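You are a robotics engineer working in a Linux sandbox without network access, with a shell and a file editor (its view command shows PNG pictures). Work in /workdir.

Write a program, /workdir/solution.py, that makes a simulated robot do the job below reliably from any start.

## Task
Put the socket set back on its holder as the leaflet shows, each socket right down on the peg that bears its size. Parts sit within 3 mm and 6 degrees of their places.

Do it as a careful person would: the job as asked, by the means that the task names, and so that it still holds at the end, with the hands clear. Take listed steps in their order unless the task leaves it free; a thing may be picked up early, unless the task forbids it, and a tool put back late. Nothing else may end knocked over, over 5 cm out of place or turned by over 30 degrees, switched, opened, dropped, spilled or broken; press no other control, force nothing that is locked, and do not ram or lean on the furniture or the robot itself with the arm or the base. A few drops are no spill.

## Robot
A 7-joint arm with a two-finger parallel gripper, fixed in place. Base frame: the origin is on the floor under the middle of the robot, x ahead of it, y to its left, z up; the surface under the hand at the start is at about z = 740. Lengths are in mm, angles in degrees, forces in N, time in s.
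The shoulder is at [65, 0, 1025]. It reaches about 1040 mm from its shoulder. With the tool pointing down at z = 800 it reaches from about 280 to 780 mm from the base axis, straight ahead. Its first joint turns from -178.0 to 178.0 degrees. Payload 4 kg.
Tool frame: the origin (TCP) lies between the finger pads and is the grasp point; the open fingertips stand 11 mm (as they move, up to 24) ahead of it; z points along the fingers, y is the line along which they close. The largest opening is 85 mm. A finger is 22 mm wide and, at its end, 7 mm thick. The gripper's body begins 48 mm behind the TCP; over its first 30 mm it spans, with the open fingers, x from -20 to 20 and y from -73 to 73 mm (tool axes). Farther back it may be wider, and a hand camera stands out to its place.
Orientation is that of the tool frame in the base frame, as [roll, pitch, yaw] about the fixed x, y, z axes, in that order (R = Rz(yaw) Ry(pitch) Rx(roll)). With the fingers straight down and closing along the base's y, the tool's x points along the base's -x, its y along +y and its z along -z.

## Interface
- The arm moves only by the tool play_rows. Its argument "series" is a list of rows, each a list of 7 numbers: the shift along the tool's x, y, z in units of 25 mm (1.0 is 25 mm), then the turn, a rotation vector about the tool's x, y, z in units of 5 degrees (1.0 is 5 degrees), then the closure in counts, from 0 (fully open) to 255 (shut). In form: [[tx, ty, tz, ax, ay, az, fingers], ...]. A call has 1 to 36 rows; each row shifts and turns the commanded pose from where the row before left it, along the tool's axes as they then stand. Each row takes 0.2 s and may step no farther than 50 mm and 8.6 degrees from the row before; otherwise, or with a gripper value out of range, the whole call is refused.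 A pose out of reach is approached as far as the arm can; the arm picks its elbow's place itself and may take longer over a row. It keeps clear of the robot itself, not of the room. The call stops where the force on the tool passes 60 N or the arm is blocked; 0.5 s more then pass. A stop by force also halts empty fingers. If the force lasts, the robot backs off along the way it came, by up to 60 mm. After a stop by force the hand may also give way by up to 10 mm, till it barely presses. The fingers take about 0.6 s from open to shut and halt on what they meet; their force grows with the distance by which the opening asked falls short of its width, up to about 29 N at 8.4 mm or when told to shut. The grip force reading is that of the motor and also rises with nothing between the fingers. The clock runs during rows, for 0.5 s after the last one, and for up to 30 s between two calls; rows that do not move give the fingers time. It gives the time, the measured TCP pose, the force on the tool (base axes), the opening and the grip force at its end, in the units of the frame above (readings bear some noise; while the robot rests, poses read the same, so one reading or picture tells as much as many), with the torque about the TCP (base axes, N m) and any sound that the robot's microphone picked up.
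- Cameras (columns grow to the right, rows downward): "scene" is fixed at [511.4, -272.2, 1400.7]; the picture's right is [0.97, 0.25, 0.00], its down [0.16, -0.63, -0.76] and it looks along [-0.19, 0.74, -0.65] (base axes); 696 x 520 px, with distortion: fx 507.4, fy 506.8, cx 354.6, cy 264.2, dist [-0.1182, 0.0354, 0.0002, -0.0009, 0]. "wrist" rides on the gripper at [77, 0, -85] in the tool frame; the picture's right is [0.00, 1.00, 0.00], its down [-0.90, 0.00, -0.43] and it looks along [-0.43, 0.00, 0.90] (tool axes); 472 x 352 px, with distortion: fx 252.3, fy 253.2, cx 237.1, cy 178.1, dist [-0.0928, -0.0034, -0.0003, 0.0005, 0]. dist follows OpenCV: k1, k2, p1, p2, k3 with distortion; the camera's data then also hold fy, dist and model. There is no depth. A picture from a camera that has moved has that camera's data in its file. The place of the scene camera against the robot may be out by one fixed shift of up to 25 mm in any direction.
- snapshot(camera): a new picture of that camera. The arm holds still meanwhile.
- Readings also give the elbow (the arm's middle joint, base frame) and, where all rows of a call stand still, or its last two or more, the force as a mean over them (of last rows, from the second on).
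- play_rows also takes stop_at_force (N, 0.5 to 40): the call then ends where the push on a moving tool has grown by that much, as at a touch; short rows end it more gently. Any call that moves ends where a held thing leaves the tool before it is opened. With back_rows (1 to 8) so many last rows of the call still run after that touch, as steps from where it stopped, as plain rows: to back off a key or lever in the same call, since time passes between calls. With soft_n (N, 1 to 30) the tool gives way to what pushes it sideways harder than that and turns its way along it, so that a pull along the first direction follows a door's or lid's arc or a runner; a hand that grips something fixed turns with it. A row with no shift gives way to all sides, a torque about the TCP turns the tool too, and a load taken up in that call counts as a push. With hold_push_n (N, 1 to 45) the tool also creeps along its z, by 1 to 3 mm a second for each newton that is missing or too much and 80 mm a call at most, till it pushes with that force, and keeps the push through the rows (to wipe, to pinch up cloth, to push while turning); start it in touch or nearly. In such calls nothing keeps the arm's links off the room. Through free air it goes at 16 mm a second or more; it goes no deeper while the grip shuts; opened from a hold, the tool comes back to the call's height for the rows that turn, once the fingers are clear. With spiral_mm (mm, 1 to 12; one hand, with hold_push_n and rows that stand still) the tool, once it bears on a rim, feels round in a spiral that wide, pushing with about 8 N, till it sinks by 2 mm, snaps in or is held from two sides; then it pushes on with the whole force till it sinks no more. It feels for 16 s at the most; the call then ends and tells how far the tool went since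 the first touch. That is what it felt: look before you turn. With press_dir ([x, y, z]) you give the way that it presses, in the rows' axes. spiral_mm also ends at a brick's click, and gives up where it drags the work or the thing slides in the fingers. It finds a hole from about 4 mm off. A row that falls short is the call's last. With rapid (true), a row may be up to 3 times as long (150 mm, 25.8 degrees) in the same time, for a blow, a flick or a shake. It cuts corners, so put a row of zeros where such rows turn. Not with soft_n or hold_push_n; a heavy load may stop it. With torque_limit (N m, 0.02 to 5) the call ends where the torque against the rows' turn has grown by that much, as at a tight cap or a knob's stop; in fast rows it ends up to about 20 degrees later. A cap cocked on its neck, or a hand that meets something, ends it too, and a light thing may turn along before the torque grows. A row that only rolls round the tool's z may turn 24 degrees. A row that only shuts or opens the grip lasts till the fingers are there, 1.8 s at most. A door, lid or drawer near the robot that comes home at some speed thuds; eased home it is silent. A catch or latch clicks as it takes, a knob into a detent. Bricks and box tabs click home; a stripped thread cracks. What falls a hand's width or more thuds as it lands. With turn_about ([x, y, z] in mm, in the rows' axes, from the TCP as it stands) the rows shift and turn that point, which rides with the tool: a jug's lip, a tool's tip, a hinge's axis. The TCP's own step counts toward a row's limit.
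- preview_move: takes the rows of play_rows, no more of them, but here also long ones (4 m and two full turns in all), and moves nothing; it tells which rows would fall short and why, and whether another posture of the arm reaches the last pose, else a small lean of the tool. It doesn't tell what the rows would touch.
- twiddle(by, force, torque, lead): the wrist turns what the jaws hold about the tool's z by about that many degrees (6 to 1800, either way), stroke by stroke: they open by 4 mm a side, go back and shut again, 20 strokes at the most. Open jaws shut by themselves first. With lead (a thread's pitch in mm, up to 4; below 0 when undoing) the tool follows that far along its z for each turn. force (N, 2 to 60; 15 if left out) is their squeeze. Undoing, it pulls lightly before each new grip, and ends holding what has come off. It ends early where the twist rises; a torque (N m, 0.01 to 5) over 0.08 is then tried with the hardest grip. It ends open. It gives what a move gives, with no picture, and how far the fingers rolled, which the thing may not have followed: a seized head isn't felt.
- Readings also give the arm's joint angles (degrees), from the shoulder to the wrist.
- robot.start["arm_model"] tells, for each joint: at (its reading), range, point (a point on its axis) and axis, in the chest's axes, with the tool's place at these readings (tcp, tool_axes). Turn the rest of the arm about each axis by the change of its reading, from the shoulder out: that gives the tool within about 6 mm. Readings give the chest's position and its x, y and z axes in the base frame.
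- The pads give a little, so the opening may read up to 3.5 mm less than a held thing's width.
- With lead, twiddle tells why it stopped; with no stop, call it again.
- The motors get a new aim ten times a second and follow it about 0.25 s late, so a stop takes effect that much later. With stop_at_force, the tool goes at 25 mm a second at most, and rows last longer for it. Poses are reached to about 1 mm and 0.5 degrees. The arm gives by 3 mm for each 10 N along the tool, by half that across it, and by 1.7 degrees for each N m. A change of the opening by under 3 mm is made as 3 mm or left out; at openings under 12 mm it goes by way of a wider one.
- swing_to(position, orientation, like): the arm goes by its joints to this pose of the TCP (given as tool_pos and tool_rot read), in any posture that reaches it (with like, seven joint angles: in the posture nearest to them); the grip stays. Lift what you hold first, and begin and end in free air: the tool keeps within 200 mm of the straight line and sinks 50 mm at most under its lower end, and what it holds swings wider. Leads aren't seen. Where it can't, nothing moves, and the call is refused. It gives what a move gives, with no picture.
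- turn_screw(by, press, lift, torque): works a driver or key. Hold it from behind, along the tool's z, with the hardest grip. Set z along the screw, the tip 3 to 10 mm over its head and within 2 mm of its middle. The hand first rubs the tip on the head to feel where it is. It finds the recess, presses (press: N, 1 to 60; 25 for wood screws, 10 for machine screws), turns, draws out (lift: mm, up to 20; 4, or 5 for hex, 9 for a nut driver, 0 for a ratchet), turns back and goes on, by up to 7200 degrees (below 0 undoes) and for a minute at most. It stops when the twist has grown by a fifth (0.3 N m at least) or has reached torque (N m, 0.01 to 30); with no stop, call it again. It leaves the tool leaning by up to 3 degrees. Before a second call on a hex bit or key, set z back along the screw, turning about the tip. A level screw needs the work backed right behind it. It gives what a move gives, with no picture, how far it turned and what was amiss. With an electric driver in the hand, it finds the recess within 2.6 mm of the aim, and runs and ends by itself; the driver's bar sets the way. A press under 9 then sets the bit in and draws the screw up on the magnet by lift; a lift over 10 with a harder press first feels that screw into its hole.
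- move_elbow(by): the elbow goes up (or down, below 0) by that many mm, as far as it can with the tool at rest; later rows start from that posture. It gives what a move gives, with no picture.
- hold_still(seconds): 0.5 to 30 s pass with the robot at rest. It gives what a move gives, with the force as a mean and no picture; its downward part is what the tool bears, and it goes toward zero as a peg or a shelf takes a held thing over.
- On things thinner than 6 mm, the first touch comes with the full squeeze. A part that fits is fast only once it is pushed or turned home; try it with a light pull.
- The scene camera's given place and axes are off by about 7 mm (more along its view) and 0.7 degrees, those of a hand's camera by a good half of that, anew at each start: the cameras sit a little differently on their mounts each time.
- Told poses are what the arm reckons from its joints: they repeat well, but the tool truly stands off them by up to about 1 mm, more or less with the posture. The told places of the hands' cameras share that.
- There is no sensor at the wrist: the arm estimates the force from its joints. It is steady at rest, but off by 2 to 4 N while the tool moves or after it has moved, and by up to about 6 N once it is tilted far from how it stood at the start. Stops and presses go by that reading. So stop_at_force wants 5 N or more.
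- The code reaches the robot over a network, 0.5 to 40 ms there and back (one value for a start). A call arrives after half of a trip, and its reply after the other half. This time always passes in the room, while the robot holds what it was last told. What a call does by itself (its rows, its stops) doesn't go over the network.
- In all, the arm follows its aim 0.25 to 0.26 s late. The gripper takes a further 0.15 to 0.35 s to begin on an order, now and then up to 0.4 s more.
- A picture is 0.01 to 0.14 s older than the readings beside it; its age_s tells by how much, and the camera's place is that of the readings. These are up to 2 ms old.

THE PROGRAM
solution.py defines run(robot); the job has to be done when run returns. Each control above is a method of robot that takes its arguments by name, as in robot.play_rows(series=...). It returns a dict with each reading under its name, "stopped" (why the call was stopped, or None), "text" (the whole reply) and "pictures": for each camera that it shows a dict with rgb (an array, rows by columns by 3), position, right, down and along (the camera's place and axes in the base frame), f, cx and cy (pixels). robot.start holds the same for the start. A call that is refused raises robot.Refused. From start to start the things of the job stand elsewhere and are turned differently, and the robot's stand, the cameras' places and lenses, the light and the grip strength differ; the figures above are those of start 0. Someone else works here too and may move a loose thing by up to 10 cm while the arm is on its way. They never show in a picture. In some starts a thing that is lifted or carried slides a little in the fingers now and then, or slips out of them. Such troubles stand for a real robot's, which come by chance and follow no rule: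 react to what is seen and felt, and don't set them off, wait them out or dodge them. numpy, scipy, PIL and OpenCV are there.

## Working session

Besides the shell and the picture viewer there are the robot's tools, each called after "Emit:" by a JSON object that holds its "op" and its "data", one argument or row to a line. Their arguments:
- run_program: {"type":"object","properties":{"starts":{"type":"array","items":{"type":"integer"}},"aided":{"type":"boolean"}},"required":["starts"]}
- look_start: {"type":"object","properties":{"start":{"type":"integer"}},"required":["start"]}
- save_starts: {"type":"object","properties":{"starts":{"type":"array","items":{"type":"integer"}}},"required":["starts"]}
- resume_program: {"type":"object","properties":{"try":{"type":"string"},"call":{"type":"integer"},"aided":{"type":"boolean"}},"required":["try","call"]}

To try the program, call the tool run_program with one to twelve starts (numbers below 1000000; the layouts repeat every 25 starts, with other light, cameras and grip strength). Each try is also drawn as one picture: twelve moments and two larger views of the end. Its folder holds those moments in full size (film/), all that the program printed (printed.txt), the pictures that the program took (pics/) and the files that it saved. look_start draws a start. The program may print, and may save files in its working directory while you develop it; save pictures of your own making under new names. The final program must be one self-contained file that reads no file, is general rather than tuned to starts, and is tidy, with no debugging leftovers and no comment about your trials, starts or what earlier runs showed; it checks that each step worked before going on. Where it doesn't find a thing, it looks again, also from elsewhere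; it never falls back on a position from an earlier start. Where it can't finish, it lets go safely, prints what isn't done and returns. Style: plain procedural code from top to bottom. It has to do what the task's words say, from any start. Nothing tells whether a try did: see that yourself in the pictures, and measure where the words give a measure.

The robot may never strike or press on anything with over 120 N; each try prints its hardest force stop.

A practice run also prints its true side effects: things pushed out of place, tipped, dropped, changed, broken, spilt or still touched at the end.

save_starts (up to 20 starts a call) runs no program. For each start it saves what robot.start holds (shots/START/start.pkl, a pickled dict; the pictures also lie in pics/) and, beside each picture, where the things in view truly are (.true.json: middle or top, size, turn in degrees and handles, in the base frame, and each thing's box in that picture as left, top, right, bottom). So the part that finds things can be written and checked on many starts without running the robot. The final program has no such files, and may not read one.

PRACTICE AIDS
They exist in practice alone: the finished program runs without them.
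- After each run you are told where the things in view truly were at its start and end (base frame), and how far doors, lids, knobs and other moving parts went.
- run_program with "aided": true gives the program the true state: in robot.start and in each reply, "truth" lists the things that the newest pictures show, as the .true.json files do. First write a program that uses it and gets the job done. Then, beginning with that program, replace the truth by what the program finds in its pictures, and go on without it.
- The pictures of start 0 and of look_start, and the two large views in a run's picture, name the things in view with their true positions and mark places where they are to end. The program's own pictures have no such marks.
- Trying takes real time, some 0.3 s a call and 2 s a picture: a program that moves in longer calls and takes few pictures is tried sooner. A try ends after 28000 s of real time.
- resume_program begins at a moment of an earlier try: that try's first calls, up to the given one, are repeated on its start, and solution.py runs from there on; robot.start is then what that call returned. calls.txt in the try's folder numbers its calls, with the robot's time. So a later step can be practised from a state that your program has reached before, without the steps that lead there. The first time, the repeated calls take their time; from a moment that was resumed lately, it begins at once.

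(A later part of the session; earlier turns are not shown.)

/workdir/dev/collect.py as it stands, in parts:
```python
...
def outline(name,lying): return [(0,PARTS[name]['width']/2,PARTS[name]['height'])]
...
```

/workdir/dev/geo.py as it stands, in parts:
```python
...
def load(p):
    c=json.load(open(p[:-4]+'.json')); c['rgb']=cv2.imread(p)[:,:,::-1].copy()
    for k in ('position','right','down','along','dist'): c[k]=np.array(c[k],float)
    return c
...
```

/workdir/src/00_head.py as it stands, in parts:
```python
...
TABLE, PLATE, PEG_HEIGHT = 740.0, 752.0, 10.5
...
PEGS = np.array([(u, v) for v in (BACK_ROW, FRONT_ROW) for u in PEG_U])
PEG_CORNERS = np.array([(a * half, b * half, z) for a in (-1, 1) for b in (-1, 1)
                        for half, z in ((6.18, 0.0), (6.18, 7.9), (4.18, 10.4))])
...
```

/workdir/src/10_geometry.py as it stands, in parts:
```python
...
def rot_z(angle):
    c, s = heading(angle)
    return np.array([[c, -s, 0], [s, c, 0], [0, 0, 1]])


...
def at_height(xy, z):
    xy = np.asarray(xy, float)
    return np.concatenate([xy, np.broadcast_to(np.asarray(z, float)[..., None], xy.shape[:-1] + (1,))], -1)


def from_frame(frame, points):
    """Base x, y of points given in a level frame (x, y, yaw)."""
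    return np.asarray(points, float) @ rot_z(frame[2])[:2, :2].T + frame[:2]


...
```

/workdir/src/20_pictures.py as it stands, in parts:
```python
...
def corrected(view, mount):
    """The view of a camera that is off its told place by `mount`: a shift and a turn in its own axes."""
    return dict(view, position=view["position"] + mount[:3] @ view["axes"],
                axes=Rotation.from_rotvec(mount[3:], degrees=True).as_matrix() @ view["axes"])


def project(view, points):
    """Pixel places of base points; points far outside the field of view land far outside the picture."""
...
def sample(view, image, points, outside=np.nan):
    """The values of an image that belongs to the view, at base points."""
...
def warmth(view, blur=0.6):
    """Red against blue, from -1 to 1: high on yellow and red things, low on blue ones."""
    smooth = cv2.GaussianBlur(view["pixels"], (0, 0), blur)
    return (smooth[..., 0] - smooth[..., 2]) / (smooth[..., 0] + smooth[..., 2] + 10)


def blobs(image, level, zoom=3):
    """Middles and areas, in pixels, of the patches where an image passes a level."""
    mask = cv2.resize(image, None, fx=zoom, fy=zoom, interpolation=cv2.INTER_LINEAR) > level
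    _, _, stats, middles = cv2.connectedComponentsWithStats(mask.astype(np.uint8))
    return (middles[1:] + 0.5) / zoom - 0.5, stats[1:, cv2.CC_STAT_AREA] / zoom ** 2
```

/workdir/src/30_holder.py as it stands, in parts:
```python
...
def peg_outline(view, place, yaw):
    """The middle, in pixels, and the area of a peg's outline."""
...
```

```bash
cd /workdir && cat src/30_holder.py src/40_room.py src/50_motion.py
```

```text
# ---------------------------------------------------------------- the holder and the hand camera's mount

def spot_holder(view):
    """The holder's frame as one picture gives it (yellow pegs and cradles on a blue plate), or None."""
    warm = warmth(view)
    relief = warm - cv2.medianBlur((warm * 127 + 128).astype(np.uint8), 21) / np.float32(127) + 128 / 127
    middles, areas = blobs(relief, 0.25)
    if len(middles) < 8:
        return None
    spots = on_level(view, middles, PLATE + 6)
    scale = view["f"] / np.linalg.norm(at_height(spots, PLATE) - view["position"], axis=1)
    spots = spots[(areas > 50 * scale ** 2) & (areas < 450 * scale ** 2)][:150]
    gaps = PEGS + [17, 0]
    best, best_score = None, 0.0
    for a, b in itertools.permutations(spots, 2):
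        if abs(np.linalg.norm(a - b) - abs(FRONT_ROW)) > 7:
            continue
        for u in PEG_U:
            frame = np.array([0, 0, bearing(a - b) - 90])
            frame[:2] = a - from_frame(frame, [u, BACK_ROW])
            for reach in (14, 9, 6):
                apart = np.linalg.norm(from_frame(frame, PEGS)[:, None] - spots, axis=2)
                found = apart.min(1) < reach
                if found.sum() < 4:
                    break
                model, seen = PEGS[found] @ [1, 1j], spots[apart.argmin(1)[found]] @ [1, 1j]
                turn = np.angle(np.vdot(model - model.mean(), seen - seen.mean()))
                origin = seen.mean() - model.mean() * np.exp(1j * turn)
                frame = np.array([origin.real, origin.imag, np.degrees(turn)])
            if found.sum() < 9:
                continue
            blue = np.mean(sample(view, warm, at_height(from_frame(frame, gaps - [0, 95]), PLATE), 1.0) < -0.05)
            score = np.clip(1 - (apart.min(1) / 8) ** 2, 0, 1).sum() + 4 * blue
            if score > best_score:
                best, best_score = frame, score
    return best


def peg_outline(view, place, yaw):
    """The middle, in pixels, and the area of a peg's outline."""
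    corners = project(view, PEG_CORNERS @ rot_z(yaw).T + at_height(place, PLATE))
    hull = corners[cv2.convexHull(corners.astype(np.float32), returnPoints=False)[:, 0]]
    following = np.roll(hull, -1, 0)
    cross = hull[:, 0] * following[:, 1] - hull[:, 1] * following[:, 0]
    return (hull + following).T @ cross / (3 * cross.sum()), abs(cross.sum()) / 2


def seen_pegs(view, frame, reach):
    """(peg's number, pixel place) for the bare pegs that show whole, within `reach` mm of where the frame has them."""
    warm = warmth(view)
    places = from_frame(frame, PEGS)
    on_pegs = sample(view, warm, at_height(places, PLATE + 6), 0.0)
    beside = sample(view, warm, at_height(from_frame(frame, PEGS + [17, 10]), PLATE), 0.0)
    if not (on_pegs > 0.3).any() or not (beside < -0.1).any():
        return []
    middles, areas = blobs(warm, 0.45 * np.median(beside[beside < -0.1]) + 0.55 * np.median(on_pegs[on_pegs > 0.3]), 4)
    found = []
    for number, place in enumerate(places):
        middle, area = peg_outline(view, place, frame[2])
        fitting = middles[(areas > 0.75 * area) & (areas < 1.25 * area)]
        apart = np.linalg.norm(fitting - middle, axis=1)
        inside = np.all((middle > np.sqrt(area)) & (middle < np.array(warm.shape[::-1]) - np.sqrt(area)))
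        if inside and len(fitting) and apart.min() < reach * np.sqrt(area) / 13:
            found.append((number, fitting[apart.argmin()]))
    return found


def calibrate(views, frames):
    """The hand camera's mount and the holder's frame that best explain the pegs in views from several sides."""
    sightings = [seen_pegs(view, frame, 4.0) for view, frame in zip(views, frames)]

    def misfit(x):
        places = from_frame(x[6:9], PEGS)
        errors = [x[:3] / 40, x[3:6] / 4, x[9:]]
        for view, pegs, slack in zip(views, sightings, x[9:].reshape(-1, 3)):
            view = corrected(dict(view, position=view["position"] + slack), x[:6])
            errors += [peg_outline(view, places[number], x[8])[0] - pixel for number, pixel in pegs]
        return np.concatenate(errors)

    fit = least_squares(misfit, np.r_[np.zeros(6), frames[0], np.zeros(3 * len(views))], loss="soft_l1", f_scale=0.4)
    return fit.x[:6], fit.x[6:9], min(map(len, sightings)), np.percentile(abs(fit.fun), 80)


# ---------------------------------------------------------------- room for the hand

def tip_ahead(opening):
    """How far the fingertips stand ahead of the TCP."""
    return np.sqrt(57.5 ** 2 - (opening / 2 - 5.5) ** 2) - 33


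@functools.cache
def hand_points(opening):
    """Points on the outside of the hand, in the tool frame."""
    tip, face = tip_ahead(opening), opening / 2
    boxes = [  # one half of the hand: x from, x to, y from, y to, z from, z to, spacing
        (-11, 11, face, face + 7.5, tip - 38, tip, 3.7),
        (-9, 9, face + 7, face + 12.5, tip - 38, tip - 6, 4.5),
        (-17.5, 17.5, face, face + 18, tip - 60, tip - 36, 6),
        (-14, 14, face + 18, face + 31, tip - 66, tip - 42, 6),
        (-18, 18, 10, 55 + 0.22 * opening, -100, tip - 60, 9),
        (-20, 20, 0, 45, -100, -48, 10),
        (-38, 38, 0, 38, -310, -100, 15),
        (-58, -30, 0, 25, -126, -86, 10),
        (35, 102, 0, 17, -130, -95, 10),
        (58, 102, 0, 17, -118, -70, 9),
        (0, 82, 0, 48, -174, -143, 14)]
    points = []
    for *limits, spacing in boxes:
        low, high = np.array(limits[::2], float), np.array(limits[1::2], float)
        steps = [np.linspace(a, b, 1 + int(np.ceil((b - a) / spacing))) for a, b in zip(low, high)]
        grid = np.stack(np.meshgrid(*steps), -1).reshape(-1, 3)
        points.append(grid[((grid == low) | (grid == high)).any(1)])
    points = np.concatenate(points)
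    return np.concatenate([points, points * [1, -1, 1]]).astype(np.float32)


def posts(job, without=None):
    """All that stands on the bench, as upright round posts: rows of x, y, radius and top."""
    rows = [(*xy, 9, PLATE + PEG_HEIGHT) for xy in from_frame(job["holder"], PEGS)]
    rows += [(*xy, 4, PLATE + 20) for xy in from_frame(job["holder"], CRADLE_WALLS)]
    for name, place in job["places"].items():
        if name != without:
            rows += [(*from_frame(place["frame"], [along, 0]), radius, place["foot"] + height)
                     for along, radius, height in outline(name, place["lying"])]
    return np.array(rows, np.float32)


def clearance(job, points, obstacles):
    """The least distance from base points to the posts, the bench, the plate and the leaflet."""
    x, y, z = points.T
    middle = points.mean(0)[:2]
    span = np.hypot(x - middle[0], y - middle[1]).max()
    near = obstacles[(np.linalg.norm(obstacles[:, :2] - middle, axis=1) < span + 60) & (obstacles[:, 3] > z.min() - 40)]
    u, v = into_frame(job["holder"], points).T
    gaps = [z - TABLE, np.max([z - PLATE, PLATE_U[0] - u, u - PLATE_U[1], PLATE_V[0] - v, v - PLATE_V[1]], 0)]
    if len(near):
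        low = points[z < near[:, 3].max() + 40]
        beside = np.hypot(low[:, :1] - near[:, 0], low[:, 1:2] - near[:, 1]) - near[:, 2]
        above = low[:, 2:] - near[:, 3]
        gaps.append(np.where((beside > 0) & (above > 0), np.hypot(beside, above), np.maximum(beside, above)))
    frame, half_width = job["leaflet"]
    u, v = into_frame(frame, points).T
    in_front = heading(LEAFLET_LEAN) @ [-v, z - TABLE]
    gaps.append(np.max([in_front, z - LEAFLET_TOP, abs(u) - half_width], 0) - 5)
    return min(40.0, *(gap.min() for gap in gaps))


def placed(points, pose):
    return points @ pose[1].T.astype(np.float32) + pose[0].astype(np.float32)


def ceiling(job):
    """The level above which the hand is clear of the loose things, wherever somebody may have put them."""
    waiting = [PARTS[name]["height"] for name in PARTS if name not in job["done"] and name != job["held"]]
    return TABLE + max(waiting + [45]) + 14


# ---------------------------------------------------------------- moving

def tool_pose(job):
    reading = job["reading"]
    return (np.array(reading["tool_pos"], float),
            Rotation.from_euler("xyz", reading["tool_rot"], degrees=True).as_matrix())


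def difference(start, end):
    """The shift and the turn from one pose to another, in the first one's axes."""
    return start[1].T @ (end[0] - start[0]), Rotation.from_matrix(start[1].T @ end[1]).as_rotvec(degrees=True)


def between(start, end, share):
    shift, turn = difference(start, end)
    return start[0] + start[1] @ shift * share, start[1] @ Rotation.from_rotvec(turn * share, degrees=True).as_matrix()


def line(start, end, step=40.0):
    """The poses of a straight move, a row apart, without the first."""
    shift, turn = difference(start, end)
    count = int(np.ceil(max(np.linalg.norm(shift) / step, np.linalg.norm(turn) / 7.5, 1e-6)))
    return [between(start, end, (i + 1) / count) for i in range(count)]


def follow(job, poses, opening=None, **options):
    """Plays rows through the poses. Tells whether the hand came to the last one without a stop."""
    if opening is not None:
        job["opening"] = opening
    closure = float(np.clip(round((OPEN - job["opening"]) * 255 / OPEN), 0, 255))
    rows = [[*map(float, shift / 25), *map(float, turn / 5), closure]
            for shift, turn in map(difference, [job["aim"]] + poses, poses)]
    for first in range(0, len(rows), 36):
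        job["reading"] = job["robot"].play_rows(series=rows[first:first + 36], **options)
        aim = poses[:first + 36][-1]
        shift, turn = difference(aim, tool_pose(job))
        if job["reading"]["stopped"] or np.linalg.norm(shift) > 12 or np.linalg.norm(turn) > 4:
            job["aim"] = tool_pose(job)
            return False
        job["aim"] = aim
    if "hold_push_n" in options:
        job["aim"] = tool_pose(job)
    elif np.linalg.norm(job["reading"]["ft_force"]) < 6:
        job["aim"] = between(job["aim"], tool_pose(job), 0.25)
    return True


def move(job, pose, opening=None, step=40.0, **options):
    return follow(job, line(job["aim"], pose, step), opening, **options)


def set_fingers(job, opening):
    """Opens or shuts the hand where it is and gives the opening that it then reads."""
    follow(job, [job["aim"]], opening)
    return job["reading"]["opening"]


def within_reach(pose):
    """The pose, drawn towards the robot or pushed away from it as far as the elbow needs."""
    wrist = pose[0] - WRIST_TO_TCP * pose[1][:, 2] - SHOULDER
    radius = np.hypot(*wrist[:2])
    allowed = np.clip(radius, *np.sqrt(np.maximum(np.array([268.0, 724.0]) ** 2 - wrist[2] ** 2, 150 ** 2)))
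    return pose[0] + at_height(wrist[:2], 0) * (allowed / radius - 1), pose[1]


def polar(pose):
    """Radius, bearing and height about the robot, with the hand's yaw from that bearing and its tilt."""
    out = pose[0][:2] - SHOULDER[:2]
    yaw, tilt = yaw_and_tilt(pose[1])
    roll = posture(pose)[6]
    return np.array([np.hypot(*out), bearing(out), pose[0][2], roll + wrap(yaw - bearing(out) - roll), tilt])


def sweep(start, end):
    """The poses of a move round the robot that never rolls the wrist through its stop, without the first."""
    a, b = polar(start), polar(end)
    d = b - a
    length = np.linalg.norm([d[0], np.radians(d[1]) * max(a[0], b[0]), d[2]])
    count = int(np.ceil(max(length / 38, np.hypot(d[1] + d[3], d[4]) / 7, 1e-6)))
    poses = [start]
    for radius, turn, z, yaw, tilt in np.linspace(a, b, count + 1)[1:-1]:
        poses += line(poses[-1], within_reach((at_height(SHOULDER[:2] + radius * heading(turn), z),
                                               hand(turn + yaw, tilt))), 46)
    return poses[1:] + line(poses[-1], end, 46)


def travel(job, goal, opening=None):
    """Goes straight up as far as needed, across above all things and straight down to a pose in free air."""
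    opening = job["opening"] if opening is None else opening
    points = hand_points(round(max(job["reading"]["opening"], opening) / 5) * 5)[::2]
    if job["held"]:
        points = np.concatenate([points, job["load"]])
    obstacles, start, floor = posts(job, job["held"]), job["aim"], ceiling(job)
    best, best_room = None, -np.inf
    for level in np.arange(min(start[0][2], goal[0][2]), 1130, 25):
        up, down = (within_reach(raised(pose, level - pose[0][2])) if level > pose[0][2] else pose
                    for pose in (start, goal))
        across = sweep(up, down)
        room = min(min(clearance(job, spots, obstacles), spots[:, 2].min() - floor + 14)
                   for spots in (placed(points, pose) for pose in [up] + across))
        if room > best_room + 1:
            best, best_room = (up, across, down), room
        if room > 13:
            break
    up, across, down = best
    poses = across
    if up is not start:
        poses = line(start, up) + [up] + poses
    if down is not goal:
        poses = poses + [down] + line(down, goal)
    arrived = follow(job, poses, opening)
    if arrived and abs(job["reading"]["joint angles"][2]) > 45:
        job["reading"] = job["robot"].move_elbow(by=250)
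    return arrived


def straighten_arm(job):
    """Brings the elbow up, high over the bench, when the arm stands twisted."""
    joints = job["reading"]["joint angles"]
    if abs(joints[2]) < 55 and joints[1] > -20:
        return
    position, rotation = job["aim"]
    move(job, within_reach((at_height(position[:2], max(position[2], 1090)), rotation)))
    turn = bearing(position[:2] - SHOULDER[:2])
    goal = at_height(SHOULDER[:2] + 400 * heading(turn), 1100), hand(turn + np.clip(polar(job["aim"])[3], -100, 100), 0)
    job["reading"] = job["robot"].swing_to(
        position=goal[0].tolist(), orientation=Rotation.from_matrix(goal[1]).as_euler("xyz", degrees=True).tolist(),
        like=posture(goal).tolist())
    job["aim"] = tool_pose(job)


def snapshot(job, camera="wrist"):
    view = prepared(job["robot"].snapshot(camera=camera)["pictures"][camera])
    return corrected(view, job["mount"]) if camera == "wrist" else view


def look_at(job, target, distance, lean=0.0, yaw=None):
    """Takes a picture of a point from this far, the line of sight leaning by `lean` and coming from near `yaw`."""
    obstacles, points = posts(job), hand_points(OPEN)[::2]
    outwards, now = bearing(target[:2] - SHOULDER[:2]), polar(job["aim"])
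    best, best_cost = None, np.inf
    for turn, tilt in itertools.product(range(-150, 151, 15), range(-10, 46, 5)):
        off_axis = lean - CAMERA_LEAN + tilt
        if not -21 <= off_axis <= 13:
            continue
        rotation = hand(outwards + turn, tilt)
        eye = target + distance * at_height(heading(lean)[1] * heading(outwards + turn), heading(lean)[0])
        wanted = eye - rotation @ CAMERA_AT
        cost = abs(off_axis) / 6 + (abs(turn - now[3]) / 25 if yaw is None else abs(wrap(outwards + turn - yaw)) / 2)
        if cost >= best_cost:
            continue
        rise = max(0.0, ceiling(job) - placed(points, (wanted, rotation))[:, 2].min())
        for extra in (0, 20, 40, 70, 100):
            pose = within_reach((wanted + (eye - target) / (eye - target)[2] * (rise + extra), rotation))
            if joint_room(pose) > 0 and clearance(job, placed(points, pose), obstacles) > 14:
                cost += (rise + extra) / 4 + np.linalg.norm(np.cross(pose[0] - wanted, eye - target)) / distance / 1.5
                if cost < best_cost:
                    best, best_cost = pose, cost
                break
    if best is not None:
        travel(job, best, OPEN)
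    return snapshot(job)
```

```bash
cd /workdir && cat dev/lib.py dev/common.py dev/collect.py
```

```text
import sys,time,pickle,json,glob
for f in sorted(glob.glob('src/*.py')): exec(compile(open(f).read(),f,'exec'))
exec(open('dev/common.py').read())
np.set_printoptions(suppress=True,linewidth=200,precision=2)
def unraw(v): return dict(v,pixels=v['rgb'].astype(np.float32))
def data(run):
    d=pickle.load(open(glob.glob(f'runs/{run:03d}_*/data.pkl')[0],'rb'))
    d['views']=[unraw(v) for v in d['views']]; d['close']={k:[unraw(v) for v in x] for k,x in d['close'].items()}; return d
def tile(ims,n,path='/tmp/v.png'):
    ims=[np.clip(np.nan_to_num(i),0,255).astype(np.uint8) for i in ims]; ims=[np.dstack([i]*3) if i.ndim==2 else i for i in ims]
    ims=ims+[ims[0]*0]*(-len(ims)%n)
    cv2.imwrite(path,np.vstack([np.hstack(ims[i:i+n]) for i in range(0,len(ims),n)])[:,:,::-1])
def gam(a,g=.6): return 255*(np.clip(np.nan_to_num(a),0,255)/255.)**g
def top_patch(v,xy,z,half=26,k=4,yaw=0):
    g=np.arange(-half,half,1/k); U,V=np.meshgrid(g,-g); return sample(v,v['pixels'],at_height(from_frame(np.r_[xy,yaw],np.dstack([U,V])),z),0)
WORDS={'fourteen':14,'eighteen':18,'twenty-one':21,'twenty-four':24,'twenty-seven':27,'thirty-two':32}
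def my_name(n):
    w=n.split()
    if w[0] in('deep','short'): return f'{w[0]} {WORDS[w[1]]} socket'
    return {'tall socket extension':'125 mm extension','low socket extension':'75 mm extension','spark plug socket':'plug socket','drive adaptor':'adaptor','blue ratchet':'ratchet','red spinner':'spinner'}.get(n,n)
import pickle
def outline(name,lying): return [(0,PARTS[name]['width']/2,PARTS[name]['height'])]
def run(robot):
    job=dict(robot=robot,reading=robot.start,opening=OPEN,mount=np.zeros(6),places={},done=set(),held=None)
    job['aim']=tool_pose(job)
    T={my_name(t['name']):t for t in robot.start['truth']}
    job['holder']=H=spot_holder(prepared(robot.start['pictures']['scene']))
    job['leaflet']=(np.r_[from_frame(H,[150,70]),H[2]],300)
    straighten_arm(job)
    def raw(v): return {k:x for k,x in v.items() if k!='pixels'}
    def survey(u,v,d,lean,turn):
        p=from_frame(job['holder'],[u,v]); w=look_at(job,at_height(p,TABLE),d,lean,bearing(p-SHOULDER[:2])+turn)
        return w
    cal=[]
    side=np.sign(polar(job['aim'])[3])
    for turn,lean,d in ((120,20,300),(45,25,330),(-45,0,300),(-120,20,300)):
        cal.append(survey(150,-50,d,lean,turn*side))
    fr=[spot_holder(v) for v in cal]
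    job['mount'],job['holder'],n,e=calibrate([v for v,f in zip(cal,fr) if f is not None],[f for f in fr if f is not None])
    print(job['mount'].round(2),job['holder'].round(2),n,round(e,2),[f is not None for f in fr])
    views=[corrected(v,job['mount']) for v in cal]
    for u,v,turn in ((-150,-150,-100),(-150,-20,-10),(-150,-150,100),(150,-250,100),(430,-150,100),(430,-50,0),(430,-150,-100)):
        views.append(survey(u,v,370,10,turn*side))
    close={}
    for n,t in T.items():
        job['places'][n]=dict(frame=np.r_[t['centre'][:2],0],foot=TABLE,lying=False)
    job['done']={'125 mm extension'}
    for n,t in sorted(T.items(),key=lambda a:-into_frame(job['holder'],a[1]['centre'])[0]):
        if n not in PARTS: continue
        p=at_height(t['centre'][:2],t['foot_top_z'][1])
        close[n]=[raw(look_at(job,p,130))]
        if PARTS[n]['kind'] in('extension','adaptor'): close[n].append(raw(look_at(job,p,130,35)))
        if job['reading']['stopped'] or abs(job['reading']['joint angles'][2])>50: print(n,job['reading']['stopped'],job['reading']['joint angles'])
    pickle.dump(dict(T=T,views=[raw(v) for v in views],close=close,holder=job['holder'],mount=job['mount'],scene=robot.start['pictures']['scene']),open('data.pkl','wb'))
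```

View /workdir/start0/pics/000_scene.png

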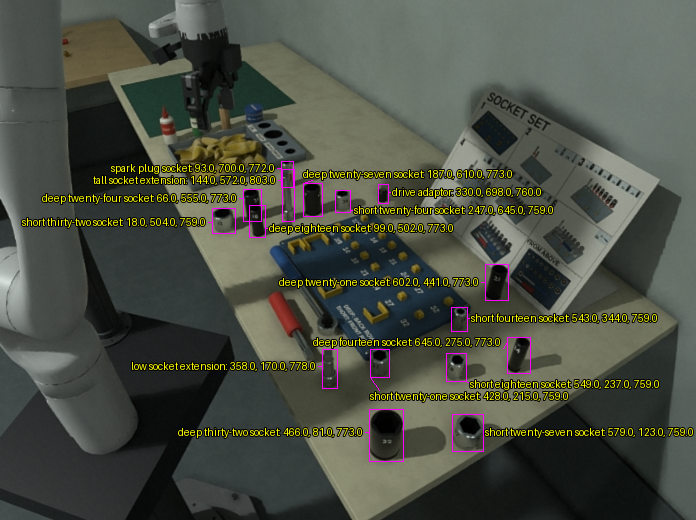

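```bash
cd /workdir && cat > dev/lib.py <<'EOF'
import sys,time,pickle,json,glob
for f in sorted(glob.glob('src/*.py')): exec(compile(open(f).read(),f,'exec'))
exec(open('dev/common.py').read())
np.set_printoptions(suppress=True,linewidth=200,precision=2)
def unraw(v): return dict(v,pixels=v['rgb'].astype(np.float32))
SETS=['009_start21','010_start22']+[f'011_start{i}' for i in (0,2,5,11,12,15,24,13)]
def data(run):
    d=pickle.load(open(f'runs/{run}/data.pkl','rb'))
    d['views']=[unraw(v) for v in d['views']]; d['close']={k:[unraw(v) for v in x] for k,x in d['close'].items()}; return d
def uncorrected(v,mount):
    axes=Rotation.from_rotvec(mount[3:],degrees=True).as_matrix().T@v['axes']
    return dict(v,axes=axes,position=v['position']-mount[:3]@axes)
def tile(ims,n,path='/tmp/v.png'):
    ims=[np.clip(np.nan_to_num(i),0,255).astype(np.uint8) for i in ims]; ims=[np.dstack([i]*3) if i.ndim==2 else i for i in ims]
    ims=ims+[ims[0]*0]*(-len(ims)%n)
    cv2.imwrite(path,np.vstack([np.hstack(ims[i:i+n]) for i in range(0,len(ims),n)])[:,:,::-1])
def gam(a,g=.6): return 255*(np.clip(np.nan_to_num(a),0,255)/255.)**g
def top_patch(v,xy,z,half=26,k=4,yaw=0):
    g=np.arange(-half,half,1/k); U,V=np.meshgrid(g,-g); return sample(v,v['pixels'],at_height(from_frame(np.r_[xy,yaw],np.dstack([U,V])),z),0)
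EOF
cat > /tmp/a.py <<'EOF'
exec(open('dev/lib.py').read())
d=data(SETS[2])
tile([v['rgb'] for v in d['views']],4)
print(d['T'].keys()); print(d['T']['adaptor'])
EOF
python /tmp/a.py
```

```text
dict_keys(['deep 14 socket', 'short 14 socket', 'deep 18 socket', 'short 18 socket', 'deep 21 socket', 'short 21 socket', 'deep 24 socket', 'short 24 socket', 'deep 27 socket', 'short 27 socket', 'deep 32 socket', 'short 32 socket', '125 mm extension', '75 mm extension', 'plug socket', 'adaptor'])
{'name': 'drive adaptor', 'centre': [330.0, 698.0, 760.0], 'size': [23.0, 23.0, 40.0], 'yaw': 13.0, 'tilt': 0, 'foot_top_z': [740.0, 780.0]}
```

View /tmp/v.png

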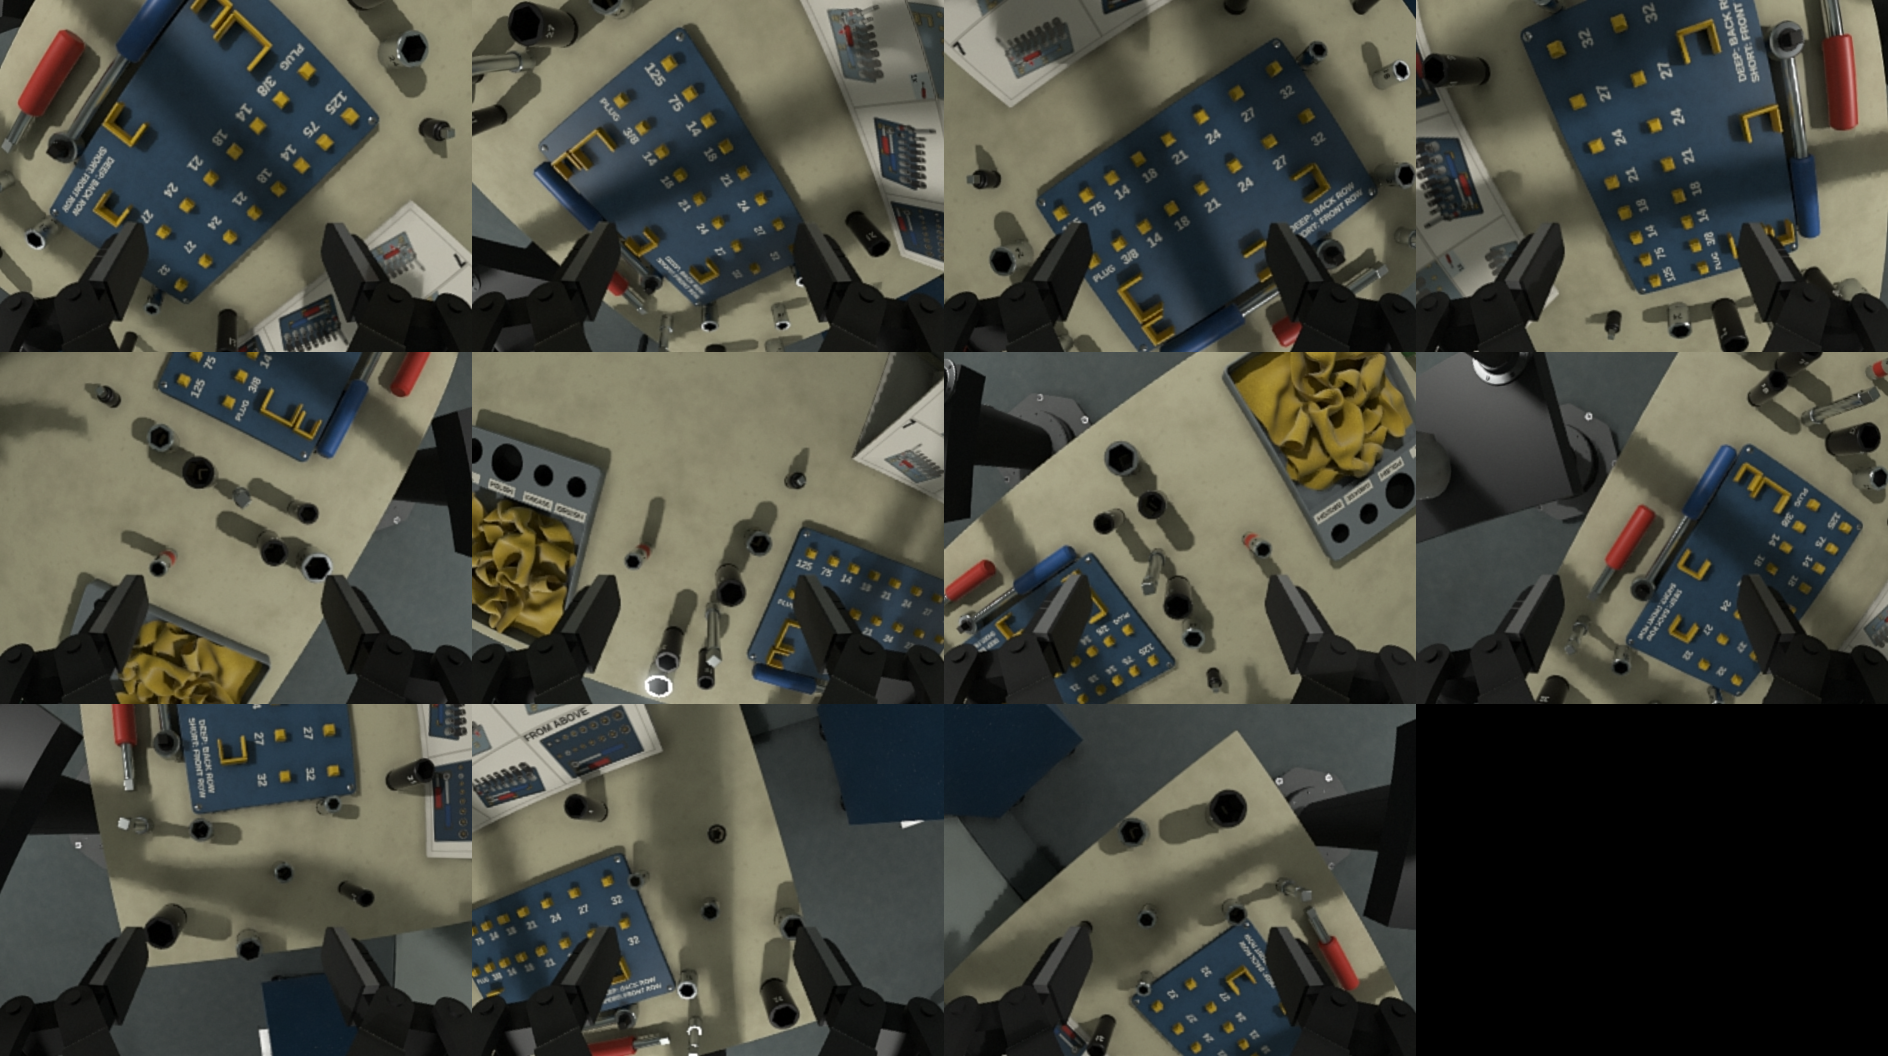

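```bash
cd /workdir && cat > /tmp/a.py <<'EOF'
exec(open('dev/lib.py').read())
ims=[]
for s in SETS:
    d=data(s); ims+= [d['views'][4]['rgb'],d['views'][9]['rgb']]
tile(ims,4)
EOF
python /tmp/a.py
```

```text
(no output)
```

View /tmp/v.png

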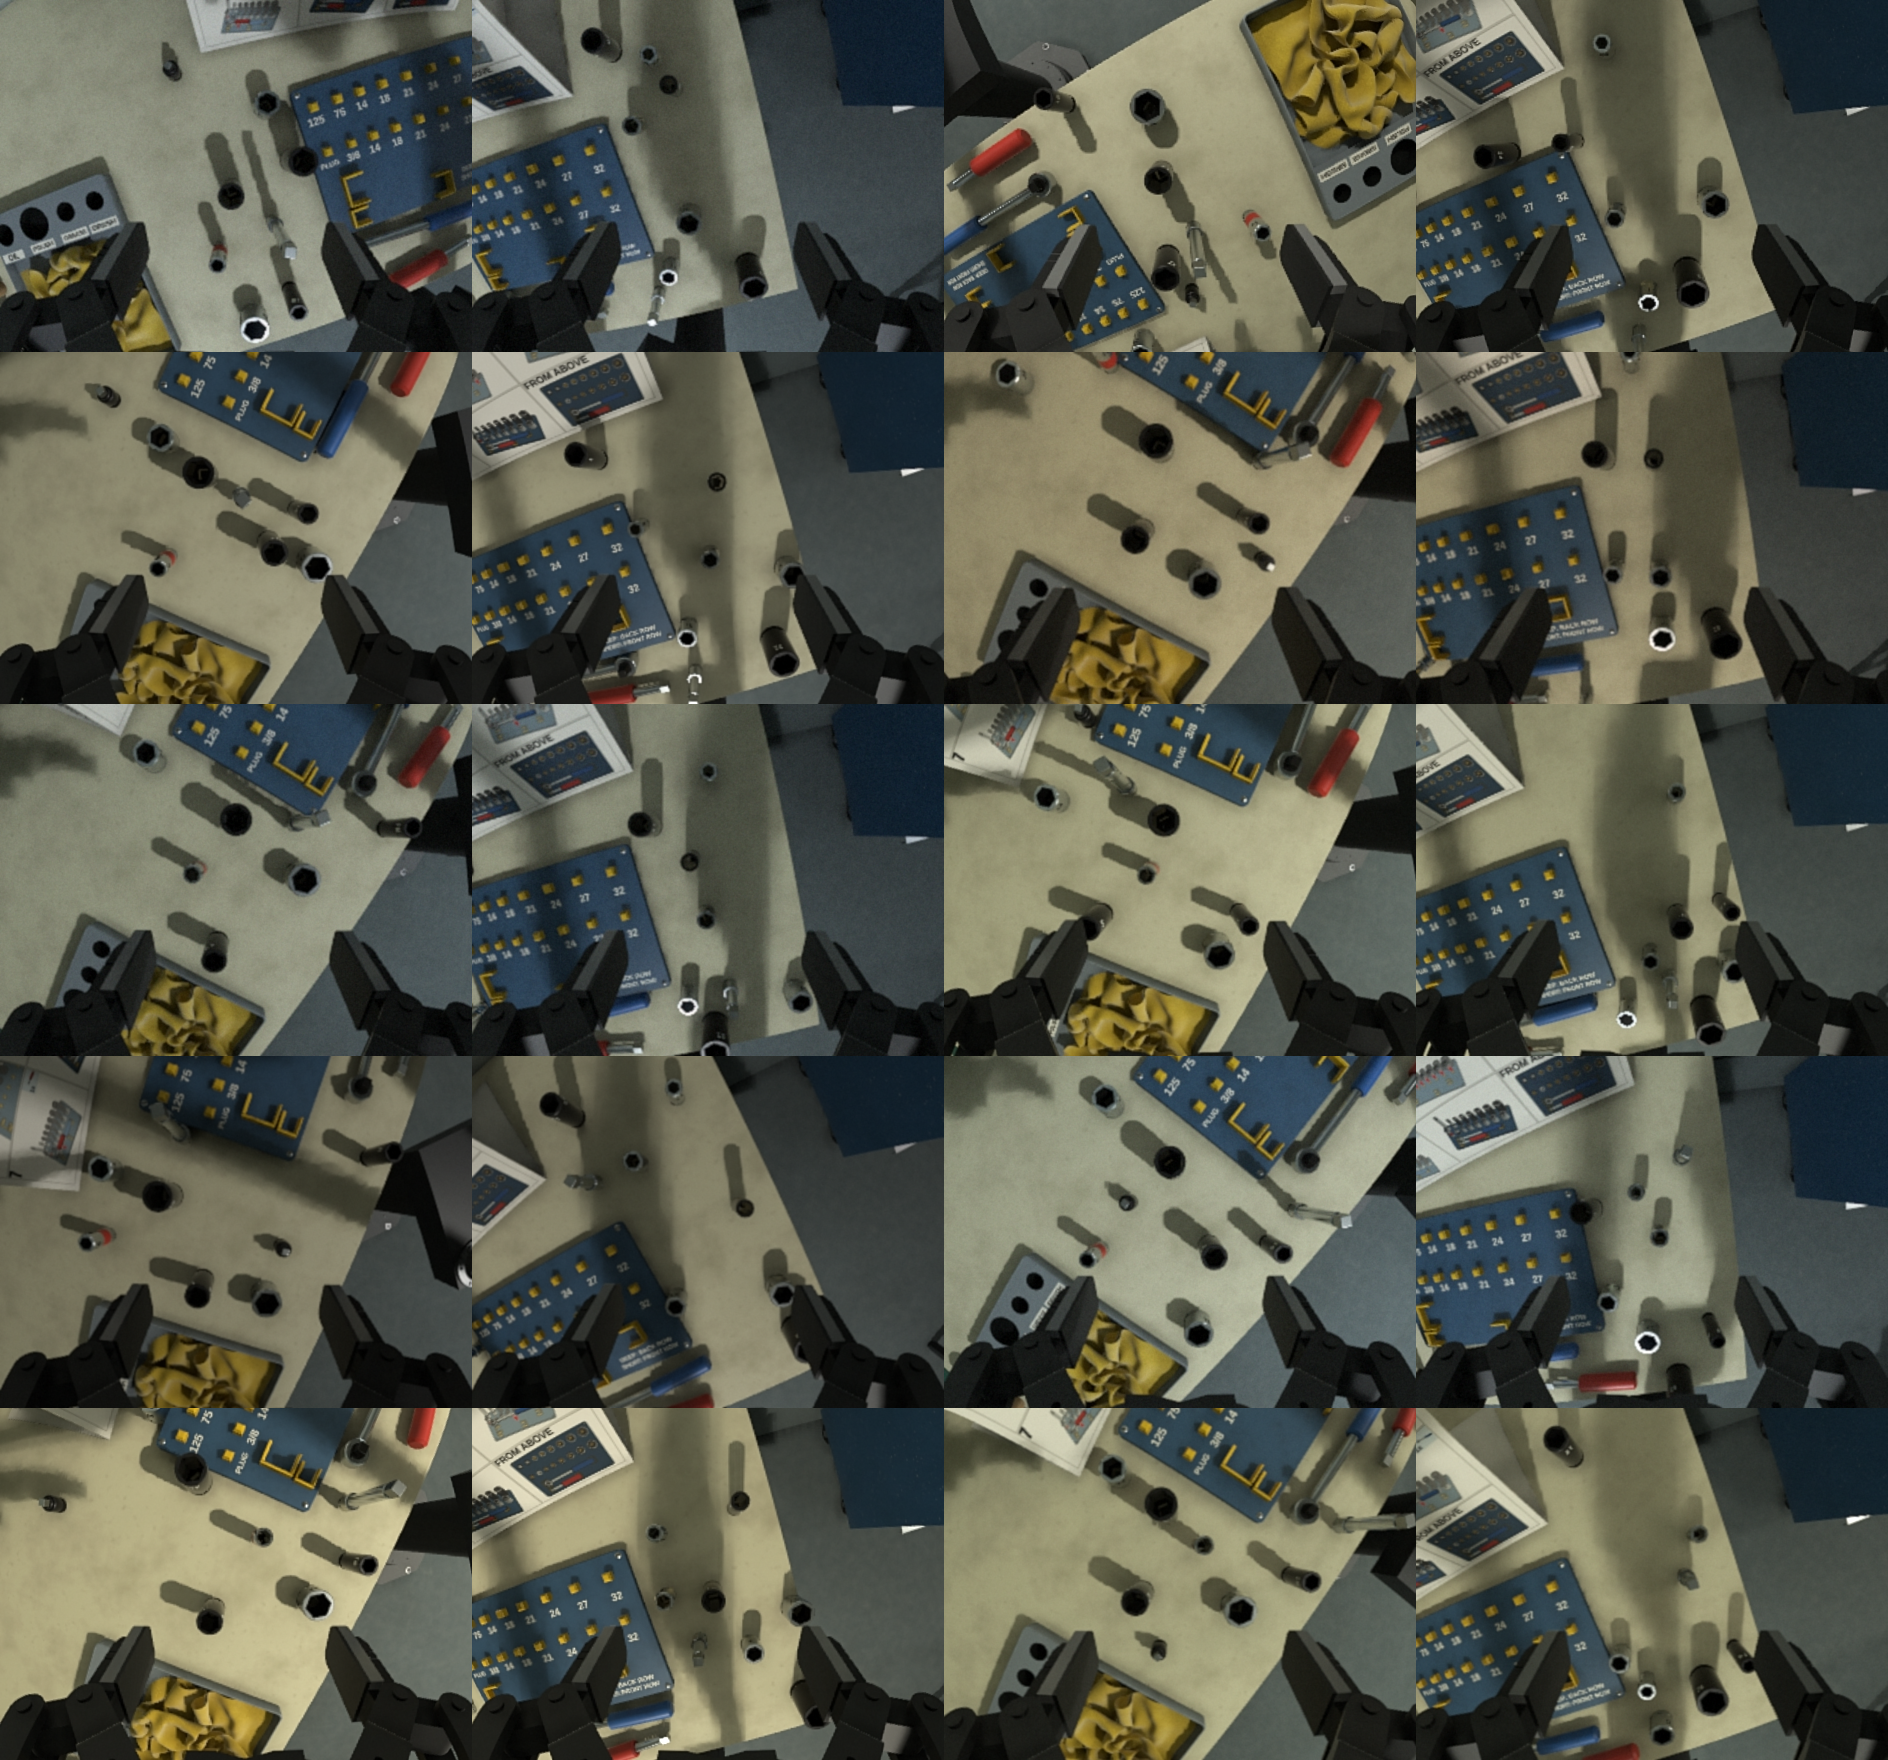

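```bash
cd /workdir && python - <<'EOF'
import re
s=open('src/30_holder.py').read()
i=s.index('def peg_outline')
s=s[:i]+'''def peg_outline(view, place, yaw):
    """The middle, in pixels, and the area of a peg's outline."""
    corners = project(view, PEG_CORNERS @ rot_z(yaw).T + at_height(place, PLATE))
    hull = corners[cv2.convexHull(corners.astype(np.float32), returnPoints=False)[:, 0]]
    following = np.roll(hull, -1, 0)
    cross = hull[:, 0] * following[:, 1] - hull[:, 1] * following[:, 0]
    if abs(cross.sum()) < 1e-3:
        return hull.mean(0), 0.0
    return (hull + following).T @ cross / (3 * cross.sum()), abs(cross.sum()) / 2


def seen_pegs(view, frame, reach):
    """(peg's number, pixel place) for the bare pegs that show whole, within `reach` mm of where the frame has them."""
    warm = warmth(view)
    places = from_frame(frame, PEGS)
    on_pegs = sample(view, warm, at_height(places, PLATE + 6), 0.0)
    beside = sample(view, warm, at_height(from_frame(frame, PEGS + [17, 10]), PLATE), 0.0)
    if not (on_pegs > 0.3).any() or not (beside < -0.1).any():
        return []
    middles, areas = blobs(warm, 0.45 * np.median(beside[beside < -0.1]) + 0.55 * np.median(on_pegs[on_pegs > 0.3]), 4)
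    found = []
    for number, place in enumerate(places):
        middle, area = peg_outline(view, place, frame[2])
        fitting = middles[(areas > 0.75 * area) & (areas < 1.25 * area)]
        apart = np.linalg.norm(fitting - middle, axis=1)
        inside = np.all((middle > np.sqrt(area)) & (middle < np.array(warm.shape[::-1]) - np.sqrt(area)))
        if inside and len(fitting) and apart.min() < reach * np.sqrt(area) / 13:
            found.append((number, fitting[apart.argmin()]))
    return found


def fit_mount(views, sightings, mount, holder):
    """The hand camera's mount and the holder's frame that best explain the sighted pegs, and the misfit in pixels."""
    def misfit(x):
        places = from_frame(x[6:9], PEGS)
        errors = []
        for view, pegs, slack in zip(views, sightings, x[9:].reshape(-1, 3)):
            view = corrected(dict(view, position=view["position"] + slack), x[:6])
            errors += [peg_outline(view, places[number], x[8])[0] - pixel for number, pixel in pegs]
        return np.concatenate([x[:3] / 20, x[3:6] / 2, x[9:]] + errors)

    fit = least_squares(misfit, np.r_[mount, holder, np.zeros(3 * len(views))], loss="soft_l1", f_scale=0.4, xtol=1e-5)
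    return fit.x[:6], fit.x[6:9], np.percentile(abs(fit.fun[6 + 3 * len(views):]), 80)


def calibrate(views):
    """The hand camera's mount and the holder's frame, from uncorrected views of the pegs; None if they disagree."""
    frames = [(view, frame) for view, frame in zip(views, map(spot_holder, views)) if frame is not None]
    groups = [[(view, other) for view, other in frames
               if np.linalg.norm(from_frame(other, PEGS) - from_frame(frame, PEGS), axis=1).max() < 28]
              for _, frame in frames]
    agreeing = max(groups, key=len, default=[])
    if len(agreeing) < 3:
        return None
    sightings = [seen_pegs(view, frame, 4.0) for view, frame in agreeing]
    if sum(map(len, sightings)) < 20:
        return None
    mount, holder, _ = fit_mount([view for view, _ in agreeing], sightings, np.zeros(6), agreeing[0][1])
    sightings = [seen_pegs(corrected(view, mount), holder, 5.0) for view in views]
    if sum(len(pegs) >= 6 for pegs in sightings) < 4:
        return None
    mount, holder, misfit = fit_mount(views, sightings, mount, holder)
    return (mount, holder) if misfit < 0.8 else None
'''
open('src/30_holder.py','w').write(s)
EOF
cat > /tmp/a.py <<'EOF'
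exec(open('dev/lib.py').read())
for s in SETS:
    d=data(s); raw=[uncorrected(v,d['mount']) for v in d['views']]
    t=time.time(); m,h=calibrate(raw)
    sg=[seen_pegs(corrected(v,m),h,5.) for v in raw]
    print(s,m,h,'old',d['mount'],[len(x) for x in sg],round(fit_mount(raw,sg,m,h)[2],2),round(time.time()-t,1))
EOF
python /tmp/a.py
```

```text
009_start21 [ 1.42  1.03  0.88 -0.04 -0.13  0.04] [311.25 665.09 -45.03] old [ 0.88  0.89  0.55 -0.03 -0.24 -0.  ] [15, 16, 15, 16, 13, 5, 2, 13, 4, 11, 9] 0.28 8.5
010_start22 [-4.12  0.15  5.7   0.03 -0.27 -0.09] [589.95 250.94 -89.96] old [-3.63  0.    5.38  0.   -0.17 -0.74] [16, 15, 15, 16, 7, 11, 3, 15, 6, 13, 4] 0.29 9.6
011_start0 [ 1.65  1.11  0.84 -0.13 -0.06 -0.01] [310.71 594.12 -45.  ] old [ 1.75  1.19  0.47 -0.15 -0.03  0.03] [15, 15, 16, 16, 3, 10, 8, 11, 4, 12, 7] 0.21 6.8
011_start2 [ 2.5  -1.98 14.11  0.   -0.39 -0.12] [275.8  630.11 -44.99] old [-6.9  -8.08  8.93  1.26  0.89 -0.06] [15, 16, 15, 16, 1, 5, 6, 11, 6, 11, 7] 0.26 8.4
011_start5 [-2.38 -0.95  0.7   0.07  0.07  0.1 ] [275.25 629.22 -45.1 ] old [-1.79 -0.9   0.08  0.04  0.17 -0.05] [15, 15, 15, 15, 3, 10, 7, 11, 4, 13, 6] 0.27 6.9
011_start11 [ 3.37  3.36  2.87  0.28 -0.09  0.32] [346.39 629.21 -45.01] old [ 3.46  3.51  2.58  0.22 -0.05  0.38] [16, 15, 15, 16, 3, 7, 9, 12, 4, 12, 7] 0.23 7.3
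011_start12 [-0.24 -1.78 -4.15 -0.32 -0.5   0.21] [380.96 522.86 -45.06] old [-0.97 -2.08 -4.63 -0.3  -0.63  0.65] [16, 16, 14, 16, 4, 12, 7, 12, 4, 12, 8] 0.27 7.8
011_start15 [ 1.    0.35 -5.54  0.49 -0.04 -0.09] [590.94 350.44 -89.99] old [ 0.93  0.19 -5.88  0.48 -0.02 -0.3 ] [16, 16, 15, 16, 3, 9, 5, 11, 5, 12, 6] 0.23 6.6
011_start24 [-2.21  2.59 -0.1  -0.03 -0.39  0.12] [347.92 629.7  -45.11] old [-0.17  2.72 -0.42 -0.13 -0.02 -0.65] [16, 15, 15, 16, 3, 7, 8, 13, 4, 13, 6] 0.26 7.9
011_start13 [-4.33  2.12  8.59 -0.12 -0.24 -0.  ] [589.63 250.76 -89.96] old [-4.06  1.94  8.14 -0.1  -0.18 -0.13] [15, 16, 16, 16, 3, 8, 7, 12, 4, 13, 6] 0.26 6.5
```

```bash
cd /workdir && mkdir -p cache && cat > /tmp/a.py <<'EOF'
exec(open('dev/lib.py').read())
def raw_(v): return {k:x for k,x in v.items() if k!='pixels'}
for s in SETS:
    d=data(s); old=d['mount']; raw=[uncorrected(v,old) for v in d['views']]
    m,h=calibrate(raw)
    d['views']=[raw_(corrected(v,m)) for v in raw]
    d['close']={k:[raw_(corrected(uncorrected(v,old),m)) for v in x] for k,x in d['close'].items()}
    d['mount'],d['holder']=m,h
    pickle.dump(d,open(f'cache/{s}.pkl','wb'))
EOF
python /tmp/a.py && sed -i "s#f'runs/{run}/data.pkl'#f'cache/{run}.pkl'#" dev/lib.py && cat > /tmp/a.py <<'EOF'
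exec(open('dev/lib.py').read())
ims=[]
for s in SETS[:6]:
    d=data(s)
    for n in ('125 mm extension','75 mm extension','adaptor'):
        t=d['T'][n]; v=d['close'][n][1]; c=np.array(t['centre'][:2])
        e=v['position'][:2]-c; e/=np.linalg.norm(e); tt=np.array([-e[1],e[0]])
        k=4
        A,Z=np.meshgrid(np.arange(-22,22,1/k),np.arange(140,-20,-1/k))
        im=sample(v,v['pixels'],at_height(c+A[...,None]*tt,740+Z),0)
        im=gam(im).copy()
        for z in range(0,140,10): im[int((140-z)*k),:8]=(255,255,0)
        for a in range(-20,21,5): im[-8:,int((a+22)*k)]=(255,255,0)
        ims.append(im)
tile(ims,9)
EOF
python /tmp/a.py
```

```text
(no output)
```

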